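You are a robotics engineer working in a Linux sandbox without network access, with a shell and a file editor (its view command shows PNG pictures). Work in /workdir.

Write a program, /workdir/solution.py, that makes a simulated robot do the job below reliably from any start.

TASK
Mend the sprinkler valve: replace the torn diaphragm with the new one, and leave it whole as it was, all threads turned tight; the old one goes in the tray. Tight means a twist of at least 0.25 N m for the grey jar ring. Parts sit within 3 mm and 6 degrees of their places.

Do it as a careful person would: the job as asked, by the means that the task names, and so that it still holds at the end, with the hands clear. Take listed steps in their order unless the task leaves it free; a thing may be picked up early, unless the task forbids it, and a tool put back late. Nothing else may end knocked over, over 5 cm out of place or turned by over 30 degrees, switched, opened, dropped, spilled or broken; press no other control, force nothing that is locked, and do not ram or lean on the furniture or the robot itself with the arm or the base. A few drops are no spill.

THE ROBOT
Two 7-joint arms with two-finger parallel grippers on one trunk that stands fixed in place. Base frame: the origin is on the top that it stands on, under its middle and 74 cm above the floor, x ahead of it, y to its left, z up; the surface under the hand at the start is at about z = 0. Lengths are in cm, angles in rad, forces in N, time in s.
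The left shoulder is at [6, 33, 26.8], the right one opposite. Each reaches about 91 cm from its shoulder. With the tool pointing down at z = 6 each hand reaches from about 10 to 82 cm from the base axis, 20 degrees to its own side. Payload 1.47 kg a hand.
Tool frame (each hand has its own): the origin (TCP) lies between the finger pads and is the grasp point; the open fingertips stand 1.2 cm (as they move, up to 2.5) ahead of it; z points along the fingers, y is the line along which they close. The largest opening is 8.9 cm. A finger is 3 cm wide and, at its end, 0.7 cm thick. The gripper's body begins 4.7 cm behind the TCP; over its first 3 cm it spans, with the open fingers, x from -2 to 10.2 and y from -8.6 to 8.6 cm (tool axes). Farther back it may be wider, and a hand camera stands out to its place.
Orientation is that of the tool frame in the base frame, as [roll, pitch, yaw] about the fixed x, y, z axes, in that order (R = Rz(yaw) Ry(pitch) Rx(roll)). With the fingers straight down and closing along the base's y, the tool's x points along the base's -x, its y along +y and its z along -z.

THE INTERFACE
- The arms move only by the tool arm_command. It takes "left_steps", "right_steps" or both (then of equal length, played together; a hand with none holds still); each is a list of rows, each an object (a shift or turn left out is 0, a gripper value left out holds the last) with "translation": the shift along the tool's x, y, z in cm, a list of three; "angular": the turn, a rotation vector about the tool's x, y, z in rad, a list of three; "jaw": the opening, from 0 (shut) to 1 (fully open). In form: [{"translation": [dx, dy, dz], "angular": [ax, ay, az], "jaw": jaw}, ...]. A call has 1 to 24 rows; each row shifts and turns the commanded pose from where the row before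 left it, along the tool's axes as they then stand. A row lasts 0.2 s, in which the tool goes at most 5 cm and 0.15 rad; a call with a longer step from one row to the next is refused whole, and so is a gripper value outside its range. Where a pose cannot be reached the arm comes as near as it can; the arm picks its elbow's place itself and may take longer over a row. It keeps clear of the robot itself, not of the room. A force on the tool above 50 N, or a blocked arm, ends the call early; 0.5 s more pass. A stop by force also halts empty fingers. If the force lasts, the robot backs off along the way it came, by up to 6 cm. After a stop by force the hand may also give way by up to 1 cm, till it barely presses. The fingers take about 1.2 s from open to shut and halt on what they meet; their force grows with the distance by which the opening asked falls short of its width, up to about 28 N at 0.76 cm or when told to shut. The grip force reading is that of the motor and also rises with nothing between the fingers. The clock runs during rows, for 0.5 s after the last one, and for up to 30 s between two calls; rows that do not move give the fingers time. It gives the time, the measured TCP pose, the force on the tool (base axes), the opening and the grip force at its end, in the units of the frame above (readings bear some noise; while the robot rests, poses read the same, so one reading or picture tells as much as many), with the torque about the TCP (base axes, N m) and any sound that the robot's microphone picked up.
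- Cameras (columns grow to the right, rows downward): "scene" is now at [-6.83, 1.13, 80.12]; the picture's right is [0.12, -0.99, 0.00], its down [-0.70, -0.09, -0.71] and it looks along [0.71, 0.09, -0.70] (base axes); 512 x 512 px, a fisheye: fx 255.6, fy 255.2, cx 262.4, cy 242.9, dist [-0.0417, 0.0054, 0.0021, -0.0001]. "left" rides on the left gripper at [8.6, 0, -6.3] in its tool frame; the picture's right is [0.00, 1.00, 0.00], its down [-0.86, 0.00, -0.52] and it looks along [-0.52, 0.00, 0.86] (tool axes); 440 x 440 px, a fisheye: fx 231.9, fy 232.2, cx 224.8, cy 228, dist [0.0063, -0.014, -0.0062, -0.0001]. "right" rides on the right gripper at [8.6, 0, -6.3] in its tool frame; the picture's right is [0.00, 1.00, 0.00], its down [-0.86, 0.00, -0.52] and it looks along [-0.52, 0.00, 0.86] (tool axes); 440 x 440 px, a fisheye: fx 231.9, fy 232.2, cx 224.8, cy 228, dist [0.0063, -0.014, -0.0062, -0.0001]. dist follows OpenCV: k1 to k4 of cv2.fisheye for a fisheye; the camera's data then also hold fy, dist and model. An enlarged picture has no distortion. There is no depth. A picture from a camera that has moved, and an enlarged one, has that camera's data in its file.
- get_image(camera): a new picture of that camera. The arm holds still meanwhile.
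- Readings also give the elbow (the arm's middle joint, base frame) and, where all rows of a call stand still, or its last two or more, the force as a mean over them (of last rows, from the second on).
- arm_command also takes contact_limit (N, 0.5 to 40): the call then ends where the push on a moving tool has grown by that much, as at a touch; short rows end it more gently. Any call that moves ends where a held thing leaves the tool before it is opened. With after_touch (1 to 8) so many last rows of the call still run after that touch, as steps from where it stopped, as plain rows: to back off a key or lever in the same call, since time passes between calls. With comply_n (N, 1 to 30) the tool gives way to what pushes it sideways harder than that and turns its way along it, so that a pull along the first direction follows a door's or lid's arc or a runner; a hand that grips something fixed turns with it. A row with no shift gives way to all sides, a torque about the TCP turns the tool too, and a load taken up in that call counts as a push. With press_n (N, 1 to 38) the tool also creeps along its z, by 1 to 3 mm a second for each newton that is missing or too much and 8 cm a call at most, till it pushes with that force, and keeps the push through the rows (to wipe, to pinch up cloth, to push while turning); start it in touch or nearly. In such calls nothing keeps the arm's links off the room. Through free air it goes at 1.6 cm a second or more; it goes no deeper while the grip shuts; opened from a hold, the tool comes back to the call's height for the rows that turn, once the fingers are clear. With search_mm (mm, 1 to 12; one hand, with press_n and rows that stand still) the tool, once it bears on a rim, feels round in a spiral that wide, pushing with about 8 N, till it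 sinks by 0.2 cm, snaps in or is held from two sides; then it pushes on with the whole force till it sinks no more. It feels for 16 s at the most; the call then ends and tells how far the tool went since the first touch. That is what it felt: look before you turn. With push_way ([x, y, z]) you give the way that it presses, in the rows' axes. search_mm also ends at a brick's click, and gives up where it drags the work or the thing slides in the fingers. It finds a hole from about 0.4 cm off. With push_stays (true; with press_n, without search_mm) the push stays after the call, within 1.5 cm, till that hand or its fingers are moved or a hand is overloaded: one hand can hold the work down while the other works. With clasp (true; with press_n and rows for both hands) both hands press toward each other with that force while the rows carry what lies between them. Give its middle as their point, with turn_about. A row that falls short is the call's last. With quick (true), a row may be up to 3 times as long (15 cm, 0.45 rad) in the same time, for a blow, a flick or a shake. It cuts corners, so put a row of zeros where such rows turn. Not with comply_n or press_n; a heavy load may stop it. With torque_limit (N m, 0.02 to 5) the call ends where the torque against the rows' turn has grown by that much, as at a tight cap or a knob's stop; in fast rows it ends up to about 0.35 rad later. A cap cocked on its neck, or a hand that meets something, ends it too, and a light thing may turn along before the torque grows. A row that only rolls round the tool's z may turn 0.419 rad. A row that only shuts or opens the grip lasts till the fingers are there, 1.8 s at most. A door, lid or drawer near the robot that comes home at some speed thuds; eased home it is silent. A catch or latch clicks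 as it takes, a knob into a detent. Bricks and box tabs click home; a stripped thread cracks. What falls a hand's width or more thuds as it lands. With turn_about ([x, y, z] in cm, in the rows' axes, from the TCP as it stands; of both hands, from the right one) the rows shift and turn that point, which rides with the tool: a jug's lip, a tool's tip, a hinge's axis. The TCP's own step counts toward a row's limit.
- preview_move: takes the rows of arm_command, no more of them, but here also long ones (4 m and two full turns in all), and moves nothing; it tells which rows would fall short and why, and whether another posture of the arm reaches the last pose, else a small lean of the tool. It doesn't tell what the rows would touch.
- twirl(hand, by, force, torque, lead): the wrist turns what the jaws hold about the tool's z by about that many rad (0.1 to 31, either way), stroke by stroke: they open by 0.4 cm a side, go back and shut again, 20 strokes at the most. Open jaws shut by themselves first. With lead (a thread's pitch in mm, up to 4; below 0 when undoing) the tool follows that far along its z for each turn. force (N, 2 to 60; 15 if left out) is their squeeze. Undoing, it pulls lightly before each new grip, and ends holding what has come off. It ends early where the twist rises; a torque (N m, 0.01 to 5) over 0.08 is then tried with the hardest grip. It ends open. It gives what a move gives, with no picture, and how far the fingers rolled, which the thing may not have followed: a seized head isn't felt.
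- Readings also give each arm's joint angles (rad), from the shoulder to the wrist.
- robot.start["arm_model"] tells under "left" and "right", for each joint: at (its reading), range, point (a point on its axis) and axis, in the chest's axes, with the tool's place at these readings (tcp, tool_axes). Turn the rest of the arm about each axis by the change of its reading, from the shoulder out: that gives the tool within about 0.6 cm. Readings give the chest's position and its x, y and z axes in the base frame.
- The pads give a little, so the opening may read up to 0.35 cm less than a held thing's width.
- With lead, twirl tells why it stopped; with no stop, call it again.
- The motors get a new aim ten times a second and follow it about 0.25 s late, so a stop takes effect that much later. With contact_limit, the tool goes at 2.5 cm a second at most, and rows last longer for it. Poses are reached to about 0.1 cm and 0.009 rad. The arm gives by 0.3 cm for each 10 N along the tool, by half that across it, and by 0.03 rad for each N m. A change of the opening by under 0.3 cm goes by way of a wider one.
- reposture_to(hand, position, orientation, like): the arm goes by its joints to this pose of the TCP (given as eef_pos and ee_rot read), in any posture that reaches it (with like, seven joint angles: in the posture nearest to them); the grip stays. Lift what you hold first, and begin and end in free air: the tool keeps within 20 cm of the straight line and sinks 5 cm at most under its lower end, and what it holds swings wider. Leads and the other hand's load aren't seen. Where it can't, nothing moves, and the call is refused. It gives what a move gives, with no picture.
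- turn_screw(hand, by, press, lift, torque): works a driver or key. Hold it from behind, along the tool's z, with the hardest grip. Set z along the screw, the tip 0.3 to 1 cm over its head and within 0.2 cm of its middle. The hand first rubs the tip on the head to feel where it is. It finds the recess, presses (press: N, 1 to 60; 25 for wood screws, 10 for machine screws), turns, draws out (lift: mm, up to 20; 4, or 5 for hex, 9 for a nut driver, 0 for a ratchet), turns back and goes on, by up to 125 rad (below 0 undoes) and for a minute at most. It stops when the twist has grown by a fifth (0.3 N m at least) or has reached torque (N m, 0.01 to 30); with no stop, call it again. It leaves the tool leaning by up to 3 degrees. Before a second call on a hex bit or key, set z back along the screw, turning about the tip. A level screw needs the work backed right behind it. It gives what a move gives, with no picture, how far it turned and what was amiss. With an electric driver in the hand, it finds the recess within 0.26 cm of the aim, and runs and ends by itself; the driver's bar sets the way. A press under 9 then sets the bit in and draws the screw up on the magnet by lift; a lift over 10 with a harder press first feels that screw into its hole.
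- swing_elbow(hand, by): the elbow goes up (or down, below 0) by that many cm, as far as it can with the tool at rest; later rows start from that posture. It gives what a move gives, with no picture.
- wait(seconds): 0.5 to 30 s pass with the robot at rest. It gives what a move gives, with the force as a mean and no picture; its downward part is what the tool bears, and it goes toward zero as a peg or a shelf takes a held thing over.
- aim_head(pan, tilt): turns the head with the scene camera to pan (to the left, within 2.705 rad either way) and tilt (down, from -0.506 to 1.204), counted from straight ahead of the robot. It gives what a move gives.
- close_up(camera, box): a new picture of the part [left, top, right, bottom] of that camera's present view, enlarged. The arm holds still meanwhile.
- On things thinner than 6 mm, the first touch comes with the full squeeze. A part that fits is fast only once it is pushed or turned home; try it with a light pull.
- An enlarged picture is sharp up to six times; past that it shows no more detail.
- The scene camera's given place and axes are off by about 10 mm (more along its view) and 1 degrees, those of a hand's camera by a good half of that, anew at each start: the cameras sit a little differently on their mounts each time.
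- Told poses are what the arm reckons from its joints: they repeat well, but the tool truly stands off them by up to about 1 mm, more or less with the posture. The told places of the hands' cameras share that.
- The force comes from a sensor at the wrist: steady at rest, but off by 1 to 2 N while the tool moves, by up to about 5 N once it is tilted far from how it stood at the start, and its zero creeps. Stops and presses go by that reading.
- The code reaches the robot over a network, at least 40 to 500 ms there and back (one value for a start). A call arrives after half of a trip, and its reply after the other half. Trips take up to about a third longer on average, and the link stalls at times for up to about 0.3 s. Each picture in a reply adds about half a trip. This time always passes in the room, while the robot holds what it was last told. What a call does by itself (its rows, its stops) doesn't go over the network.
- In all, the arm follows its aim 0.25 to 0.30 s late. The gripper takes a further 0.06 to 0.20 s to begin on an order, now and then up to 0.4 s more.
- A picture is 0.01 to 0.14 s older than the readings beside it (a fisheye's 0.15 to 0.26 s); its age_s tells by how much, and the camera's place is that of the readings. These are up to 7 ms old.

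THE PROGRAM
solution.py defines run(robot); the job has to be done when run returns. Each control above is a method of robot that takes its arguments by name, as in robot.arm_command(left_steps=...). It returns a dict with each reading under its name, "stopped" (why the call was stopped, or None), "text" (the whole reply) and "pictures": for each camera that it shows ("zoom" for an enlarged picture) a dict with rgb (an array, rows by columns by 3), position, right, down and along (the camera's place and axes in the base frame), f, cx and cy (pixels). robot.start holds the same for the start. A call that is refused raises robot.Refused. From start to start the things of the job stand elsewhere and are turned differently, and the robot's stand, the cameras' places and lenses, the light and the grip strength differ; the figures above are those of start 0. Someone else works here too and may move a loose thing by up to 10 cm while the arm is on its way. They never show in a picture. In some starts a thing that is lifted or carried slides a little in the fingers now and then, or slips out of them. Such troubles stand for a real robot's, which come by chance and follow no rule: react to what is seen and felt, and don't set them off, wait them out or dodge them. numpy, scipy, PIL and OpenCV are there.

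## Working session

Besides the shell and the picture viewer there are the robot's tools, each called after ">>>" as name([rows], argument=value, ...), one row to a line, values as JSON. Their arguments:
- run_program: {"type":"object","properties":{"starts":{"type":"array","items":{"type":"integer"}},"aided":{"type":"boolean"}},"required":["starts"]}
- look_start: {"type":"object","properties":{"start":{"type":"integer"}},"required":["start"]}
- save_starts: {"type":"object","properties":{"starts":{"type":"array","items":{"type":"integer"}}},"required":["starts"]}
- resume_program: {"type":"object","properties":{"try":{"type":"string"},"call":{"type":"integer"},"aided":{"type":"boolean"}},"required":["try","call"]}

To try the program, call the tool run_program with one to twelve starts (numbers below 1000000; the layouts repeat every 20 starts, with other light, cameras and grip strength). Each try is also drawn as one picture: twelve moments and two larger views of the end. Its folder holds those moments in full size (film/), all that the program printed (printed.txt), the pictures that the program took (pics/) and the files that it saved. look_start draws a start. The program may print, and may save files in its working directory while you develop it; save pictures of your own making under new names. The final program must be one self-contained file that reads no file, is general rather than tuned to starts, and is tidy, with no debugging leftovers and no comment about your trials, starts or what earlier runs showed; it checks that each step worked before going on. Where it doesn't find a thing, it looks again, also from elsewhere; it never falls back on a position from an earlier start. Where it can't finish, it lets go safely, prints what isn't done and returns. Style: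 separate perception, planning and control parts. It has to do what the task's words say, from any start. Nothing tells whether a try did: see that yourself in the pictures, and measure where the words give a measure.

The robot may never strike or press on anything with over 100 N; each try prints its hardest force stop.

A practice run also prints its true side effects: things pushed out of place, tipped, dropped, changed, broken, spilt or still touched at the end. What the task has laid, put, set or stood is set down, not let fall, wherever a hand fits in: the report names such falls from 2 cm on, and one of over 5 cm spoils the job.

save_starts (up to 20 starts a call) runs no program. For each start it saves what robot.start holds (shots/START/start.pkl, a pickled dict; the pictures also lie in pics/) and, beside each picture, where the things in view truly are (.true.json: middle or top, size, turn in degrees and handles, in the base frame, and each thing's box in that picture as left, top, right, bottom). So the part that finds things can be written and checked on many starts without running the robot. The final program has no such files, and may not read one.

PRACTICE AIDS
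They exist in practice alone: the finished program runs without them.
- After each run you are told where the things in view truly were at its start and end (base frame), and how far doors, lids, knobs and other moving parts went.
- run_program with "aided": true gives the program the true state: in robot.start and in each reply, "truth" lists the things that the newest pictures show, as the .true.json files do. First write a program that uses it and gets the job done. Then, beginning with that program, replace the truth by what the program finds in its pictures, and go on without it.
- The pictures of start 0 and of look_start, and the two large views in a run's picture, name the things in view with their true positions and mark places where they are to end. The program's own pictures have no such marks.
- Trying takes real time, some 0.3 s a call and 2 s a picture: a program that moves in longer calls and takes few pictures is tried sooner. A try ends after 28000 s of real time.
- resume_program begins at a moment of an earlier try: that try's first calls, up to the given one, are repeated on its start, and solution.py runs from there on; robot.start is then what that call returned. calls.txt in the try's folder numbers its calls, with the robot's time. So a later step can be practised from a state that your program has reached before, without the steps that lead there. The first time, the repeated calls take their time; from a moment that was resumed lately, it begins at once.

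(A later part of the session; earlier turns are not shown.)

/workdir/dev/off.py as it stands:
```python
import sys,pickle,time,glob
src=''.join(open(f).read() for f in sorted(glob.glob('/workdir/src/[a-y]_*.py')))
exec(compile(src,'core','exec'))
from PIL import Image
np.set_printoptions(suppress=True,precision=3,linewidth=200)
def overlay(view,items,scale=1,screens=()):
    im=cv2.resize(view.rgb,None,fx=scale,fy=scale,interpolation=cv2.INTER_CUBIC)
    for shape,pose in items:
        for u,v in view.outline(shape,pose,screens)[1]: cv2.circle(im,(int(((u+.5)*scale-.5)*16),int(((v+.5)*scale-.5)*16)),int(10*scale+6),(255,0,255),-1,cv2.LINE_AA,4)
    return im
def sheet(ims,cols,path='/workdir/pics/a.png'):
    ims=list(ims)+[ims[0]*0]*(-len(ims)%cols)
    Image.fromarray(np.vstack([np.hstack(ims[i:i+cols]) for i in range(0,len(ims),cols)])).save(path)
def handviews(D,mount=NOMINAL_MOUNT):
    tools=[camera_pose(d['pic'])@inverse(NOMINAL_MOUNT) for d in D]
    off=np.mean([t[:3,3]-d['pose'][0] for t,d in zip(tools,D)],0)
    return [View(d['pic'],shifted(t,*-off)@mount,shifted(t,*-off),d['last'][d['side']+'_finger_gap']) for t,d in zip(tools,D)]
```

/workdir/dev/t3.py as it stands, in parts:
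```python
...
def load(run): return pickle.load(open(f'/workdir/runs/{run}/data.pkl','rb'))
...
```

```bash
cd /workdir && cat src/e_job.py src/z_debug.py
```

```text
# ======================================================================================
# The job
# ======================================================================================

SEEN = {RING: 0.5, BONNET: 0.52, SPRING: 0.52, TORN: 0.48, NEW: 0.48}     # the least support for a sighting
STROKE = 3.0
TIGHT = 0.45        # N m
ATTEMPTS = 6


def opening_for(part):
    return min(MAX_GAP, part.width + 1.6)


class Job:
    def __init__(self, robot):
        self.link = Link(robot)
        self.link.settle()
        self.arms = [Arm(self.link, 'left'), Arm(self.link, 'right')]
        self.table = None
        self.binned = self.tight = False

    # ---- getting about ----------------------------------------------------------------

    def rest(self, arm):
        """Takes an arm up and out to its own side."""
        height = max(36.0, arm.aim[2, 3])
        arm.move(at_height(arm.aim, height))
        arm.move(frame([40, arm.sign * 54, height], downward(arm.sign * 0.55)))

    def travel(self, tools, rise=0.0, tries=8):
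        """Goes to `rise` over the first of the tool poses that is in reach and gives that pose, else None."""
        arm = self.arm
        obstacles = self.table.obstacles()
        remaining = list(tools)
        for _ in range(min(tries, len(remaining))):
            tool = remaining.pop(0)
            for detour in (False, True)[:1 + (min(tool[0, 3], arm.aim[0, 3]) < 18)]:
                route = plan_route(obstacles, arm.side, arm.aim, shifted(tool, z=rise), arm.body(), detour)
                if arm.can_follow([*route, tool]):
                    try:
                        for stop in route:
                            arm.move(stop)
                        return tool
                    except FellShort:
                        break
            remaining.sort(key=lambda other: abs(wrap(heading_of(other) - heading_of(tool))) < 0.4)
        return None

    def hover(self, place, height):
        """Goes over a place with the tool at that height; tells whether it could."""
        ahead = outward(self.arm.side, place)
        return self.travel([frame([*place[:2, 3], height], downward(ahead + twist))
                            for twist in (0, 1, -1, 2, -2)]) is not None

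    def use(self, arm):
        """Changes to an arm, and calibrates its camera if that has not been done."""
        if arm is not self.arm:
            self.rest(self.arm)
            self.arm = arm
        if arm.valve is None:
            self.calibrate()

    def other_arm(self):
        return self.arms[self.arm is self.arms[0]]

    # ---- looking ----------------------------------------------------------------------

    def head_view(self, point, radius):
        camera = camera_pose(self.link.robot.get_image(camera='scene')['pictures']['scene'])
        picture = self.link.close_up('scene', transform(inverse(camera), point), radius)
        return View(picture, camera_pose(picture))

    def survey(self):
        """Finds the valve, the tray and the new diaphragm with the head camera and maps the table."""
        for arm in self.arms:
            self.rest(arm)
        for pan, tilt in ((0, 1.19), (0.4, 1.0), (-0.4, 1.0)):
            self.link.act('aim_head', pan=pan, tilt=tilt)
            wide = self.head_view([27, 0, 0], 50)
            board = find_board(wide, Table.POINTS)
            self.table = Table(board.pose, None)
            shape = self.table.stack(ring_foot=RING_HOME)
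            valve = locate(self.head_view(board.pose[:3, 3] + [0, 0, 10], 8), shape, [board.pose], 3, FREE * 0.3)
            if board.support > 0.25 and valve.support > 0.35:
                break
        else:
            raise Trouble('the valve was not found')
        self.table.board = frame([*valve.pose[:2, 3], 0], board.pose[:3, :3])
        self.table.clutter += 20 * (Table.POINTS[..., 0] > board.pose[0, 3] + 14)
        self.use(self.arm)
        wide.camera = shifted(wide.camera, *(self.arm.valve - valve.pose)[:3, 3])
        self.table.board = frame(self.arm.valve[:3, 3], board.pose[:3, :3])
        self.table.board = refine(wide, Plate(*BOARD), self.table.board, [1e-4] * 5 + [0.1]).pose
        tray = find_tray(wide, Table.POINTS)
        self.table.tray = tray.pose if tray.support > 0.4 else None
        self.table.survey(wide)
        blue = blobs(Table.POINTS, wide.colours(Table.POINTS + [0, 0, 1.6])['blue'], 1, 16)
        blue = [pose for pose in blue if not self.table.on_card(pose)]
        if blue:
            self.table.loose[NEW] = min(blue, key=lambda pose: apart(pose, self.table.board))
            self.table.survey(wide)

    def calibrate(self):
        """Looks at the valve from several sides to learn its place and the hand camera's."""
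        arm = self.arm
        shape = self.table.stack(ring_foot=RING_HOME)
        calibration = Calibration(shape, frame(self.table.board[:3, 3]))
        arm.set_gap(MAX_GAP)
        poses = [(0, 12, 0), (0, 4, -1.9), (0, 4, 1.9), (5, 5, 0), (0, 2, 0), (0, 7, 1), (-4, 5, -1), (0, 9, -0.5)]
        for aside, rise, twist in poses:
            valve = calibration.valve()
            axes = downward(outward(arm.side, valve) + twist)
            if not calibration.views:
                rise = max(rise, 9)
            if self.travel([frame(valve[:3, 3] + [0, 0, shape.height + rise] + aside * axes[:, 1], axes)]) is None:
                continue
            doubt = 2.0 if calibration.views else 4.5
            calibration.add(arm.look(valve[:3, 3] + [0, 0, shape.height - 3], 3.2 + 0.8 * doubt), doubt)
            arm.mount = calibration.mount()
            self.table.board = frame(calibration.valve()[:3, 3], self.table.board[:3, :3])
            if len(calibration.views) >= 5 and np.median(calibration.finish()) > 0.5:
                arm.mount, arm.valve = calibration.mount(), calibration.valve()
                return
        raise Trouble(f'the {arm.side} camera could not be calibrated on the valve')

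    def screens(self, part):
        return [(self.table.stack(without=part), self.arm.valve)]

    def seat_of(self, part):
        return shifted(self.arm.valve, z=part.seat)

    def sight(self, part, guess, reach, spread=LEVEL):
        """Looks for a part near a pose with the hand camera; gives its pose or None."""
        radius = max(part.shape.radius, part.shape.height / 2) + reach + 0.5
        view = self.arm.look(transform(guess, [0, 0, part.shape.height / 2]), radius)
        found = locate(view, part.shape, [guess], reach, spread, self.screens(part))
        right_colour = part not in (NEW, TORN) or (blue_share(view, found.pose) > 0.3) == (part is NEW)
        return found.pose if found.support > SEEN[part] and right_colour else None

    def vantage_points(self, first):
        """Goes over a place and then over the rest of the table, giving a wide view from each."""
        spots = [frame([x, y, 0]) for x in (14, 34) for y in (-18, 0, 18)]
        for spot in [first] + sorted(spots, key=lambda spot: apart(spot, first)):
            reachable = frame([max(spot[0, 3], 17), spot[1, 3], 0])
            if self.hover(reachable, 24):
                yield spot, self.arm.look(spot[:3, 3], 19)

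    def search(self, part):
        """Finds a loose part that is not where it was expected."""
        last = self.table.loose.pop(part, self.table.board)
        for spot, view in self.vantage_points(last):
            points = patch_around(spot, 16, 0.2)
            odd = self.table.unexplained(view, points, view.colours(points), 0.5) & ~view.screened(points)
            for blob in sorted(blobs(points, ndimage.binary_closing(odd, iterations=2), 0.6, 70),
                               key=lambda blob: apart(blob, last))[:6]:
                pose = self.sight(part, blob, 3)
                if pose is not None:
                    self.table.loose[part] = pose
                    return
        raise Trouble(f'the {part.name} was not found')

    def find_tray(self):
        first = self.table.board if self.table.tray is None else self.table.tray
        for spot, view in self.vantage_points(first):
            points = patch_around(spot, 20, 0.4)
            held = [] if self.arm.part is None else [(self.arm.part.shape, view.tool @ self.arm.grip)]
            tray = find_tray(view, points, view.screened(points, held))
            if tray.support > 0.6:
                self.table.tray = tray.pose
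                return
        raise Trouble('the tray was not found')

    def check_grip(self):
        """Measures anew how the held part sits in the fingers."""
        arm, shape = self.arm, self.arm.part.shape
        arm.settle()
        middle = transform(arm.pose @ arm.grip, [0, 0, shape.height / 2])
        view = arm.look(middle, max(shape.radius, shape.height / 2) + 1.2)
        found = track_held(view, shape, view.tool @ arm.grip, self.screens(arm.part))
        if found.support > SEEN[arm.part]:
            arm.grip = inverse(view.tool) @ found.pose

    # ---- handling ---------------------------------------------------------------------

    def take_from_valve(self, part):
        arm = self.arm
        arm.set_gap(opening_for(part))
        seat = self.seat_of(part)
        tool = self.travel([tool_for(seat, outward(arm.side, seat) + twist, plain_grip(part))
                            for twist in (0, 1, -1)], rise=4)
        if tool is None or arm.feel(tool, 6, 0.4):
            raise Trouble(f'the fingers did not get down to the {part.name}')
        self.grasp(part, seat)
        self.table.inside.remove(part)
        self.lift_out()

    def grasp(self, part, pose):
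        arm = self.arm
        arm.set_gap(part.squeeze)
        if abs(arm.gap - part.width) > 0.25:
            arm.set_gap(opening_for(part))
            raise Trouble(f'the fingers did not get hold of the {part.name}')
        seen = self.sight(part, pose, 0.5)
        arm.part, arm.grip = part, inverse(arm.pose) @ (pose if seen is None else seen)

    def lift_out(self):
        """Draws the held part straight up till it is clear of the valve."""
        arm = self.arm
        rise = self.table.stack().height + 1.0 - (arm.aim @ arm.grip)[2, 3]
        if arm.feel(shifted(arm.aim, z=rise), 8, 0.4):
            raise Trouble(f'the {arm.part.name} caught on the valve')

    def pick_up(self, part):
        """Takes a loose part from the table with the arm that reaches it."""
        for _ in range(ATTEMPTS):
            if part not in self.table.loose:
                self.search(part)
            arm, pose = self.arm, self.table.loose[part]
            arm.set_gap(opening_for(part))
            tools = rank_tools(self.table.obstacles(without=part), arm.side, pose, plain_grip(part),
                               opening_for(part), part.shape.height)
            tool = self.travel(tools, rise=6)
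            if tool is None:
                self.use(self.other_arm())
                continue
            seen = self.sight(part, pose, 2.0)
            if seen is None:
                self.search(part)
                continue
            self.table.loose[part] = seen
            if apart(seen, pose) > 0.8:
                continue
            tool = shifted(tool, *(seen - pose)[:3, 3])
            arm.move(at_height(tool, arm.aim[2, 3]))
            blocked = arm.feel(tool, 5, 0.4)
            pose = None if blocked else self.sight(part, seen, 1.0)
            if pose is not None and apart(pose, seen) < 0.35:
                self.grasp(part, pose)
                del self.table.loose[part]
                return
            arm.move(shifted(tool, z=6))
        raise Trouble(f'the {part.name} could not be picked up')

    def set_down(self, place):
        """Stands the held part on a place; tells whether it could get there and met the surface."""
        arm, part = self.arm, self.arm.part
        tools = rank_tools(self.table.obstacles(), arm.side, place, arm.grip, opening_for(part), part.shape.height)
        tool = self.travel(tools, rise=6.5, tries=4)
        if tool is None:
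            return False
        self.check_grip()
        tool = tool_for(place, heading_of(tool), arm.grip)
        arm.move(shifted(tool, z=6.5))
        if not arm.feel(shifted(tool, z=1.0), 5, 0.4):
            touched = arm.feel(shifted(tool, z=-0.8), 2.5)
            if touched and arm.pose[2, 3] < tool[2, 3] + 0.3:
                pose = frame([*(arm.pose @ arm.grip)[:2, 3], place[2, 3]])
                arm.release(opening_for(part))
                arm.move(shifted(arm.aim, z=5))
                seen = self.sight(part, pose, 1.0)
                self.table.loose[part] = pose if seen is None else seen
                return True
        arm.move(shifted(tool, z=6.5))
        return False

    def park(self):
        part = self.arm.part
        for _, spot in zip(range(10), self.table.parking_spots(part, self.arm.side)):
            if self.set_down(spot):
                return
        raise Trouble(f'no place was found for the {part.name}')

    def put_in_tray(self):
        for _ in range(3):
            self.find_tray()
            if self.set_down(frame([*self.table.tray[:2, 3], TRAY_FLOOR])):
                return
        raise Trouble('the tray could not be reached')

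    def insert(self):
        """Lowers the held part onto its seat in the valve."""
        arm, part = self.arm, self.arm.part
        seat = self.seat_of(part)
        clear = self.table.stack().height + 1.8 - part.seat
        ahead = outward(arm.side, seat)
        tool = self.travel([tool_for(seat, ahead + twist, arm.grip) for twist in (0, 1, -1)], rise=clear)
        if tool is None:
            raise Trouble('the valve is out of reach')
        heading = heading_of(tool)
        self.check_grip()
        arm.move(shifted(tool_for(seat, heading, arm.grip), z=clear))

        def seated():
            return (arm.pose @ arm.grip)[2, 3] < part.seat + 0.25

        for attempt in range(4):
            arm.feel(shifted(tool_for(seat, heading, arm.grip), z=part.entry + 0.5), 4, 0.4)
            self.check_grip()
            arm.move(shifted(tool_for(seat, heading, arm.grip), z=part.entry + 0.5))
            arm.line_up(seat)
            arm.feel(shifted(arm.aim, z=-part.entry - 0.7), 2.5)
            if not seated():
                arm.press(6, **({'comply_n': 1} if attempt < 2 else {'search_mm': 3}))
            if seated():
                return
            arm.move(shifted(arm.aim, z=part.entry + 0.5 + part.seat - (arm.aim @ arm.grip)[2, 3]))
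        raise Trouble(f'the {part.name} did not go in')

    def is_seated(self, part, foot):
        pose = self.sight(part, shifted(self.arm.valve, z=foot), 0.5, FREE)
        return pose is not None and abs(pose[2, 3] - foot) < 0.3 and lean_of(pose) < 0.08

    def install(self, part):
        self.fetch(part)
        self.insert()
        self.arm.release(opening_for(part))
        self.table.inside.append(part)
        self.arm.move(shifted(self.arm.aim, z=4))
        if not self.is_seated(part, part.seat):
            raise Trouble(f'the {part.name} is not seated')

    # ---- the ring's thread ------------------------------------------------------------

    def reach_ring(self, foot, twist):
        """Brings the open fingers round the ring, with the wrist turned by `twist`."""
        arm = self.arm
        arm.set_gap(opening_for(RING))
        tool = tool_for(shifted(arm.valve, z=foot), outward(arm.side, arm.valve) + twist, plain_grip(RING))
        if apart(arm.aim, tool) < 0.6 and abs(arm.aim[2, 3] - tool[2, 3]) < 1.2:
            arm.move(at_height(tool_for(arm.valve, heading_of(arm.aim), plain_grip(RING)), tool[2, 3]))
            arm.roll(wrap(heading_of(arm.aim) - outward(arm.side, arm.valve)) - twist)
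        elif self.travel([tool], rise=6) is None or arm.feel(tool, 6, 0.4):
            raise Trouble('the fingers did not get down to the ring')

    def unscrew_ring(self):
        arm, foot = self.arm, RING_HOME
        for _ in range(16):
            self.reach_ring(foot, -STROKE / 2)
            arm.set_gap(RING.squeeze)
            if abs(arm.gap - RING.width) > 0.3:
                raise Trouble('the fingers did not get hold of the ring')
            arm.roll(-STROKE, rate=0.3, lead=PITCH)
            foot = min(RING.seat, foot + PITCH * STROKE / (2 * np.pi))
            if not arm.feel(shifted(arm.aim, z=0.6), 5):
                arm.part, arm.grip = RING, plain_grip(RING)
                self.table.inside.remove(RING)
                self.lift_out()
                return
        raise Trouble('the ring did not come off')

    def screw_ring(self):
        arm, foot = self.arm, RING.seat
        for _ in range(12):
            self.reach_ring(foot, STROKE / 2)
            arm.set_gap(RING.squeeze)
            if arm.roll(STROKE, rate=0.3, lead=PITCH, torque_limit=0.12):
                break
            foot = max(RING_HOME, foot - PITCH * STROKE / (2 * np.pi))
        self.reach_ring(RING_HOME, STROKE / 2)
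        reply = self.link.act('twirl', hand=arm.side, by=4, force=30, torque=TIGHT, lead=10 * PITCH)
        arm.aim = arm.pose
        arm.set_gap(opening_for(RING))
        arm.move(shifted(arm.aim, z=6))
        if 'rose to the torque' not in reply['text'] or not self.is_seated(RING, RING_HOME):
            raise Trouble('the ring is not tight')
        self.tight = True

    # ---- the steps --------------------------------------------------------------------

    def fetch(self, part):
        """Sees to it that the hand holds that part, or nothing."""
        if self.arm.part not in (None, part):
            self.park()
        if self.arm.part is not part:
            self.pick_up(part)

    def take_out(self, part):
        self.fetch(None)
        self.unscrew_ring() if part is RING else self.take_from_valve(part)

    def discard(self):
        self.fetch(TORN)
        self.put_in_tray()
        self.binned = True

    def remaining(self):
        """The names and actions of the steps that are still to be done."""
        inside = [TORN, SPRING, BONNET, RING] if self.table is None else self.table.inside
        steps = [('find the valve', self.survey)] if self.table is None else []
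        if TORN in inside:
            steps += [(f'take out the {part.name}', partial(self.take_out, part)) for part in reversed(inside)]
        if not self.binned:
            steps.append(('put the torn diaphragm in the tray', self.discard))
        steps += [(f'put in the {part.name}', partial(self.install, part))
                  for part in (NEW, SPRING, BONNET, RING) if TORN in inside or part not in inside]
        if not self.tight:
            steps.append(('tighten the ring', self.screw_ring))
        return steps

    def recover(self):
        arm, part = self.arm, self.arm.part
        self.table.loose[part] = frame([*(arm.pose @ arm.grip)[:2, 3], 0])
        arm.release(opening_for(part))
        arm.move(shifted(arm.aim, z=6))
        self.search(part)

    def finish(self):
        self.rest(self.arm)


def run(robot):
    job = Job(robot)
    troubles = 0
    while job.remaining() and troubles < 4:
        name, action = job.remaining()[0]
        try:
            try:
                action()
            except Dropped as drop:
                print(drop)
                job.recover()
        except Trouble as trouble:
            print(f'{name}: {trouble}')
            troubles += 1
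    print('not done:', [name for name, _ in job.remaining()])
    job.finish()


# ---- debugging (development only)
import pickle, traceback
np.set_printoptions(suppress=True, precision=2, linewidth=200)
LOG = open('log.txt', 'w'); DATA = []; LAST = {}
def log(*a): print(*a, file=LOG, flush=True)
def tr(name):
    for t in LAST.get('truth') or []:
        if name.split()[-1] in t['name'] and (name.split()[0] in t['name']): return f"TRUE {t['centre'][:2]} foot {t['foot_top_z'][0]} tilt {t['tilt']}"
    return ''
class Spy:
    def __init__(s, r): s.r = r; s.start = r.start; s.Refused = r.Refused; s.n = 0
    def __getattr__(s, name):
        f = getattr(s.r, name)
        def g(**k):
            s.n += 1; r = f(**k)
            if 'truth' in r: LAST['truth'] = r['truth']
            if name == 'preview_move' and 'fall short' in r['text']: log(f'  #{s.n} preview', r['text'][:130].replace('\n', ' '))
            if name in ('arm_command', 'twirl'):
                side = k.get('hand') or ('left' if 'left_steps' in k else 'right')
                known = ('stopped in', 'time_s', 'left_', 'right_', 'chest', 'head', 'left joints', 'right joints', 'stops so far')
                extra = [l[:200] for l in r['text'].split('\n') if not l.startswith(known)]
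                opts = {a: b for a, b in k.items() if 'steps' not in a}
                if r['stopped'] or extra or 'press_n' in k:
                    log(f'  #{s.n} t{r["time_s"]} {side}', opts, r[side + '_eef_pos'], 'F', r[side + '_force'], 'gap', r[side + '_finger_gap'], (r['stopped'] or '').split('):')[-1][:(40 if 'as much as was asked' in (r['stopped'] or '') else 160)], *extra)
            return r
        return g
_look = Arm.look
def look(self, point, radius):
    v = _look(self, point, radius); LAST['view'] = v
    return v
Arm.look = look
_locate = locate
def locate(view, shape, guesses, *a, **k):
    s = _locate(view, shape, guesses, *a, **k); LAST['found'] = s; LAST['guess'] = guesses[0]
    return s
_sight = Job.sight
def sight(self, part, guess, reach, spread=LEVEL):
    p = _sight(self, part, guess, reach, spread); s = LAST['found']; v = LAST['view']
    DATA.append(dict(n=self.link.robot.n, part=part.name, rgb=v.rgb, f=v.f, c=v.centre, camera=v.camera, tool=v.tool, gap=self.arm.gap, pose=s.pose, guess=guess, spread=spread, held=self.arm.part is not None, valve=self.arm.valve, inside=[q.name for q in self.table.inside], truth=LAST.get('truth')))
    f = None
    log(f'  #{self.link.robot.n} sight {part.name}', 'OK' if p is not None else 'NO', round(s.support, 2), s.pose[:3, 3], 'd', (s.pose - guess)[:3, 3], 'lean', s.pose[:2, 2] * 57.3,
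        *(['free', (f.pose - s.pose)[:3, 3], f.pose[:2, 2] * 57.3] if f else []), tr(part.name))
    return p
Job.sight = sight
_track = track_held
def track_held(view, shape, expected, screens):
    s = _track(view, shape, expected, screens); j = LAST['job']; part = j.arm.part; v = view
    DATA.append(dict(n=j.link.robot.n, part=part.name, rgb=v.rgb, f=v.f, c=v.centre, camera=v.camera, tool=v.tool, gap=j.arm.gap, pose=s.pose, guess=expected, spread=None, held=True, valve=j.arm.valve, inside=[q.name for q in j.table.inside], truth=LAST.get('truth')))
    log(f'  #{j.link.robot.n} held {part.name}', 'askew' if s is LAST['found'] else 'slid', round(s.support, 2), s.pose[:3, 3], 'd', view.tool[:3, :3].T @ (s.pose - expected)[:3, 3], 'lean', s.pose[:2, 2] * 57.3, tr(part.name))
    return s
def spy(cls, name, after=None):
    f = getattr(cls, name)
    def g(self, *a, **k):
        if cls is Job: LAST['job'] = self
        log(f'#{self.link.robot.n} t{self.link.readings["time_s"]} {name}', *[x.name if isinstance(x, Part) else x[:3, 3] for x in a if isinstance(x, (Part, np.ndarray))])
        try: r = f(self, *a, **k)
        except Trouble as e: log('  !!', name, type(e).__name__, e); raise
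        if after: log('   ', *after(self))
        return r
    setattr(cls, name, g)
for n_ in ('pick_up', 'set_down', 'insert', 'search', 'take_from_valve', 'unscrew_ring', 'screw_ring'): spy(Job, n_)
spy(Job, 'calibrate', lambda j: (j.arm.side, j.arm.valve[:3, 3], (inverse(NOMINAL_MOUNT) @ j.arm.mount)[:3, 3], 'offset', np.mean(j.arm.offsets, 0)))
spy(Job, 'find_tray', lambda j: (j.table.tray[:2, 3],))
spy(Job, 'survey', lambda j: ('yaw', np.degrees(np.arctan2(j.table.board[1, 0], j.table.board[0, 0])).round(1), 'tray', None if j.table.tray is None else j.table.tray[:2, 3], 'new', [p[:2, 3] for p in j.table.loose.values()], cv2.imwrite('map.png', np.dstack([j.table.obstacles().heights * 9 + 60 * (j.table.obstacles().heights > 0), j.table.bare * 90, 0 * j.table.bare]).clip(0, 255).astype(np.uint8)[::-1, ::-1])))
spy(Arm, 'line_up', lambda a: ('err', (a.pose @ a.grip - a.valve)[:2, 3], 'z', (a.pose @ a.grip)[2, 3].round(2)))
_run = run
def run(robot):
    try: _run(Spy(robot))
    except Exception: log(traceback.format_exc()); raise
    finally: pickle.dump(DATA, open('data.pkl', 'wb'))
```

```bash
cd /workdir && cat dev/t8.py dev/t3.py dev/odd.py; cat dev/exp_tumble.py
```

```text
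exec(open('/workdir/dev/t7.py').read().split("def job")[0])
for d in load('024_start5'):
    if 't' in d:
        v=view_of(d); part=PARTS[d['part']]; t0=time.process_time(); c=np.array(d['t']['centre'])
        s=locate_tumbled(v,part,np.r_[c[:2]+[1,-1],0],3,scr(d))
        print(d['n'],part.name,round(s.support,2),middle_of(part.shape,s.pose)-c,np.degrees(lean_of(s.pose)).round(1),round(time.process_time()-t0,1))
T=Table(frame([32.5,21,0],turn(z=np.pi/2)),frame([19,-3,0])); T.inside=[]
for part in (RING,BONNET,SPRING,NEW):
    for lean in part.rests[1:]:
        t0=time.process_time(); pose=resting(part.shape,turn(z=0.3)@turn(y=lean),np.array([36.,0,0]))
        tools=rank_slanted_grasps(T.obstacles(),'left',part,pose); print(part.name,np.degrees(lean).round(),len(tools),round(time.process_time()-t0,1))
        for tool in tools[:2]:
            g=inverse(tool)@pose; st=tool_to_stand(frame(),0,part,g)
            print('   tilt',np.degrees(np.arcsin(tool[2,0])).round(),'handle mid',transform(g,[0,0,np.mean(part.handle)]),'stand tilt',np.degrees(np.arcsin(st[2,0])).round(),'lean',np.degrees(lean_of(st@g)).round(),'hang',bottom_of(part.shape,st@g).round(2))
exec(open('/workdir/dev/off.py').read())
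def load(run): return pickle.load(open(f'/workdir/runs/{run}/data.pkl','rb'))
def view_of(d): return View(dict(rgb=d['rgb'],f=d['f'],cx=d['c'][0],cy=d['c'][1]),d['camera'],d['tool'],d['gap'])
PARTS={p.name:p for p in (RING,BONNET,SPRING,TORN,NEW)}
if __name__=='__main__':
    run=sys.argv[1]; ns=[int(a) for a in sys.argv[2:]]
    ims=[]
    for d in load(run):
        if d['n'] in ns:
            v=view_of(d); ims.append(cv2.resize(overlay(v,[(PARTS[d['part']].shape,d['pose'])]),(448,448)))
            print(d['n'],d['part'],d['tool'][:3,3],np.degrees(heading_of(d['tool'])),v.rgb.shape)
    sheet(ims,min(3,len(ims)))
import sys,re,glob
for f in sorted(glob.glob(f'/workdir/runs/{sys.argv[1]}*/log.txt')):
    print('==',f.split('/')[-2])
    for l in open(f):
        m=re.search(r' d \[([^\]]*)\]',l); big=m and max(abs(float(x)) for x in m.group(1).split())>(0.2 if 'held' in l else 0.9)
        sup=re.search(r'held .* (askew|slid) (\S+)',l)
        if big or (sup and float(sup.group(2))<0.55) or any(k in l for k in (' NO ','!!','press_n','left the tool','search','short','calibrate right','Traceback','Error','NOTE')) and 'preview' not in l: print(l.rstrip()[:int(sys.argv[2]) if len(sys.argv)>2 else 190])

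def true_of(robot, name):
    for t in LAST.get('truth') or []:
        if name.split()[-1] in t['name'] and name.split()[0] in t['name']: return t
def run(robot):
    robot = Spy(robot); job = Job(robot); OUT = []
    rng = np.random.default_rng(int(abs(robot.start['left_eef_pos'][0]) * 1000 + robot.start['pictures']['left']['f'] * 10))
    try:
        job.survey(); arm = job.arm
        spots = [[34, -7], [41, -1], [40, -10], [31, 0]]
        for k, part in enumerate((RING, BONNET, SPRING, TORN)):
            job.take_out(part)
            spot = frame([*spots[k], 0]); h = outward('left', spot)
            tilt = np.radians({RING: rng.uniform(110, 135), BONNET: rng.uniform(70, 110), SPRING: rng.uniform(60, 100), TORN: rng.uniform(70, 130)}[part])
            arm.move(at_height(arm.aim, 26)); arm.move(frame([*spots[k], 26], downward(h)))
            try:
                arm.move(frame([*spots[k], 24], downward(h) @ turn(y=tilt)))
                arm.move(frame([*spots[k], 17 if tilt < 1.7 else 20], downward(h) @ turn(y=tilt)))
            except FellShort: pass
            log('drop', part.name, arm.pose[:3, 3], np.degrees(lean_of(arm.pose @ arm.grip)))
            arm.release(MAX_GAP); job.link.act('wait', seconds=3)
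            arm.move(at_height(arm.aim, 28)); arm.move(frame([*spots[k], 28], downward(h)))
            job.rest(arm); job.link.robot.get_image(camera='scene')
            t = true_of(robot, part.name); log(t)
        for part in (RING, BONNET, SPRING, TORN):
            job.link.robot.get_image(camera='scene')
            t = true_of(robot, part.name)
            if t is None or t['centre'][2] < 0: continue
            c = np.array(t['centre'])
            for twist, z, back in ((0, 20, 4), (1.5, 14, 0), (-1.5, 14, 0), (2.4, 17, 4), (0.3, 10, 0)):
                axes = downward(outward('left', frame(c)) + twist)
                if job.travel([frame([*(c - back * axes[:, 0])[:2], z], axes)]) is None: continue
                v = arm.look(c, max(part.shape.radius, part.shape.height / 2) + 2.5)
                DATA.append(dict(n=robot.n, part=part.name, rgb=v.rgb, f=v.f, c=v.centre, camera=v.camera, tool=v.tool, gap=arm.gap, pose=frame(c), held=False, valve=arm.valve, inside=[], truth=LAST.get('truth'), t=t))
            job.rest(arm)
    except Exception: log(traceback.format_exc())
    finally: pickle.dump(DATA, open('data.pkl', 'wb'))
```

```bash
cd /workdir && cat dev/off.py dev/t7.py | head -80 && python - <<'EOF'
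exec(open('/workdir/dev/t3.py').read().split("if __name__")[0])
ims=[]
for run in ('024_start5','024_start2','024_start22','024_start25'):
    try: D=load(run)
    except Exception as e: print(run,e); continue
    for d in D:
        if 't' in d:
            print(run,d['n'],d['part'],d['t']['centre'],d['t']['tilt'],d['rgb'].shape)
            ims.append(cv2.resize(d['rgb'],(256,256)))
print(len(ims))
sheet(ims,5)
EOF
```

```text
import sys,pickle,time,glob
src=''.join(open(f).read() for f in sorted(glob.glob('/workdir/src/[a-y]_*.py')))
exec(compile(src,'core','exec'))
from PIL import Image
np.set_printoptions(suppress=True,precision=3,linewidth=200)
def overlay(view,items,scale=1,screens=()):
    im=cv2.resize(view.rgb,None,fx=scale,fy=scale,interpolation=cv2.INTER_CUBIC)
    for shape,pose in items:
        for u,v in view.outline(shape,pose,screens)[1]: cv2.circle(im,(int(((u+.5)*scale-.5)*16),int(((v+.5)*scale-.5)*16)),int(10*scale+6),(255,0,255),-1,cv2.LINE_AA,4)
    return im
def sheet(ims,cols,path='/workdir/pics/a.png'):
    ims=list(ims)+[ims[0]*0]*(-len(ims)%cols)
    Image.fromarray(np.vstack([np.hstack(ims[i:i+cols]) for i in range(0,len(ims),cols)])).save(path)
def handviews(D,mount=NOMINAL_MOUNT):
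    tools=[camera_pose(d['pic'])@inverse(NOMINAL_MOUNT) for d in D]
    off=np.mean([t[:3,3]-d['pose'][0] for t,d in zip(tools,D)],0)
    return [View(d['pic'],shifted(t,*-off)@mount,shifted(t,*-off),d['last'][d['side']+'_finger_gap']) for t,d in zip(tools,D)]
exec(open('/workdir/dev/t3.py').read().split("if __name__")[0])
from multiprocessing import Pool
def samples(runs,names=None):
    for run in runs:
        for d in load(run):
            if names and d['part'] not in names: continue
            t=[t for t in d['truth'] or [] if d['part'].split()[0] in t['name'] and d['part'].split()[-1] in t['name']]
            if not t or t[0]['tilt']>1: continue
            t=t[0]; V=d['valve'][:3,3]; tv=np.array([round((V[0]-22.5)/5)*5+22.5,round((V[1]-6)/5)*5+6,0])
            yield run,d,frame([*(np.array(t['centre'])+V-tv)[:2],t['foot_top_z'][0]],turn(z=np.radians(t['yaw'])))
RUNS=['020_start0']+[f'021_start{k}' for k in (1,2,4,5,8,11)]
def scr(d): return [(Stack([(BODY_SHAPE,0)]+[(PARTS[n].shape,PARTS[n].seat) for n in d['inside'] if n!=d['part']]),d['valve'])]
def job(a):
    run,d,T=a; v=view_of(d); part=PARTS[d['part']]; t0=time.process_time()
    g=frame(T[:3,3]+[0.1,-0.1,0])
    s=locate(v,part.shape,[g],1.0,LEVEL,scr(d)); f=locate(v,part.shape,[shifted(g,z=0.2)],1.0,FREE,scr(d))
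    R=d['tool'][:3,:3].T
    return d['part'],d['held'],s.support,f.support,R@(s.pose-T)[:3,3],R@(f.pose-T)[:3,3],R@f.pose[:3,2]*57.3,time.process_time()-t0,run,d['n']
if __name__=='__main__':
    with Pool(8) as p: out=p.map(job,list(samples(RUNS,sys.argv[1:])))
    for n in PARTS:
        for held in (False,True):
            o=[x for x in out if x[0]==n and x[1]==held and x[2]>0.35]
            if o: print(n,held,len(o),'sup',np.percentile([x[2] for x in o],[0,50]),np.percentile([x[3] for x in o],[0,50]),'level',np.mean([x[4][:2] for x in o],0),np.std([x[4][:2] for x in o],0),'free',np.mean([x[5] for x in o],0),np.std([x[5] for x in o],0),'lean',np.mean([x[6][:2] for x in o],0),'t',round(np.mean([x[7] for x in o]),2))
    if len(sys.argv)>1:
        for x in out: print(x[8],x[9],x[1],round(x[2],2),round(x[3],2),x[4],x[5],x[6][:2])
024_start5 170 jar ring [38.4, -14.2, 1.8] 0 (440, 440, 3)
024_start5 175 jar ring [38.4, -14.2, 1.8] 0 (440, 440, 3)
024_start5 180 jar ring [38.4, -14.2, 1.8] 0 (440, 440, 3)
024_start5 186 jar ring [38.4, -14.2, 1.8] 0 (440, 440, 3)
024_start5 191 jar ring [38.4, -14.2, 1.8] 0 (440, 440, 3)
024_start5 199 bonnet [24.8, 26.1, 1.9] 105 (440, 440, 3)
024_start5 205 bonnet [24.8, 26.1, 1.9] 105 (440, 440, 3)
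024_start5 211 bonnet [24.8, 26.1, 1.9] 105 (440, 440, 3)
024_start5 218 bonnet [24.8, 26.1, 1.9] 105 (440, 440, 3)
024_start5 223 bonnet [24.8, 26.1, 1.9] 105 (440, 440, 3)
024_start5 232 torn diaphragm [32.7, -3.2, 1.6] 0 (440, 440, 3)
024_start5 237 torn diaphragm [32.7, -3.2, 1.6] 0 (440, 440, 3)
024_start5 242 torn diaphragm [32.7, -3.2, 1.6] 0 (440, 440, 3)
024_start5 248 torn diaphragm [32.7, -3.2, 1.6] 0 (440, 440, 3)
024_start5 253 torn diaphragm [32.7, -3.2, 1.6] 0 (440, 440, 3)
15
```

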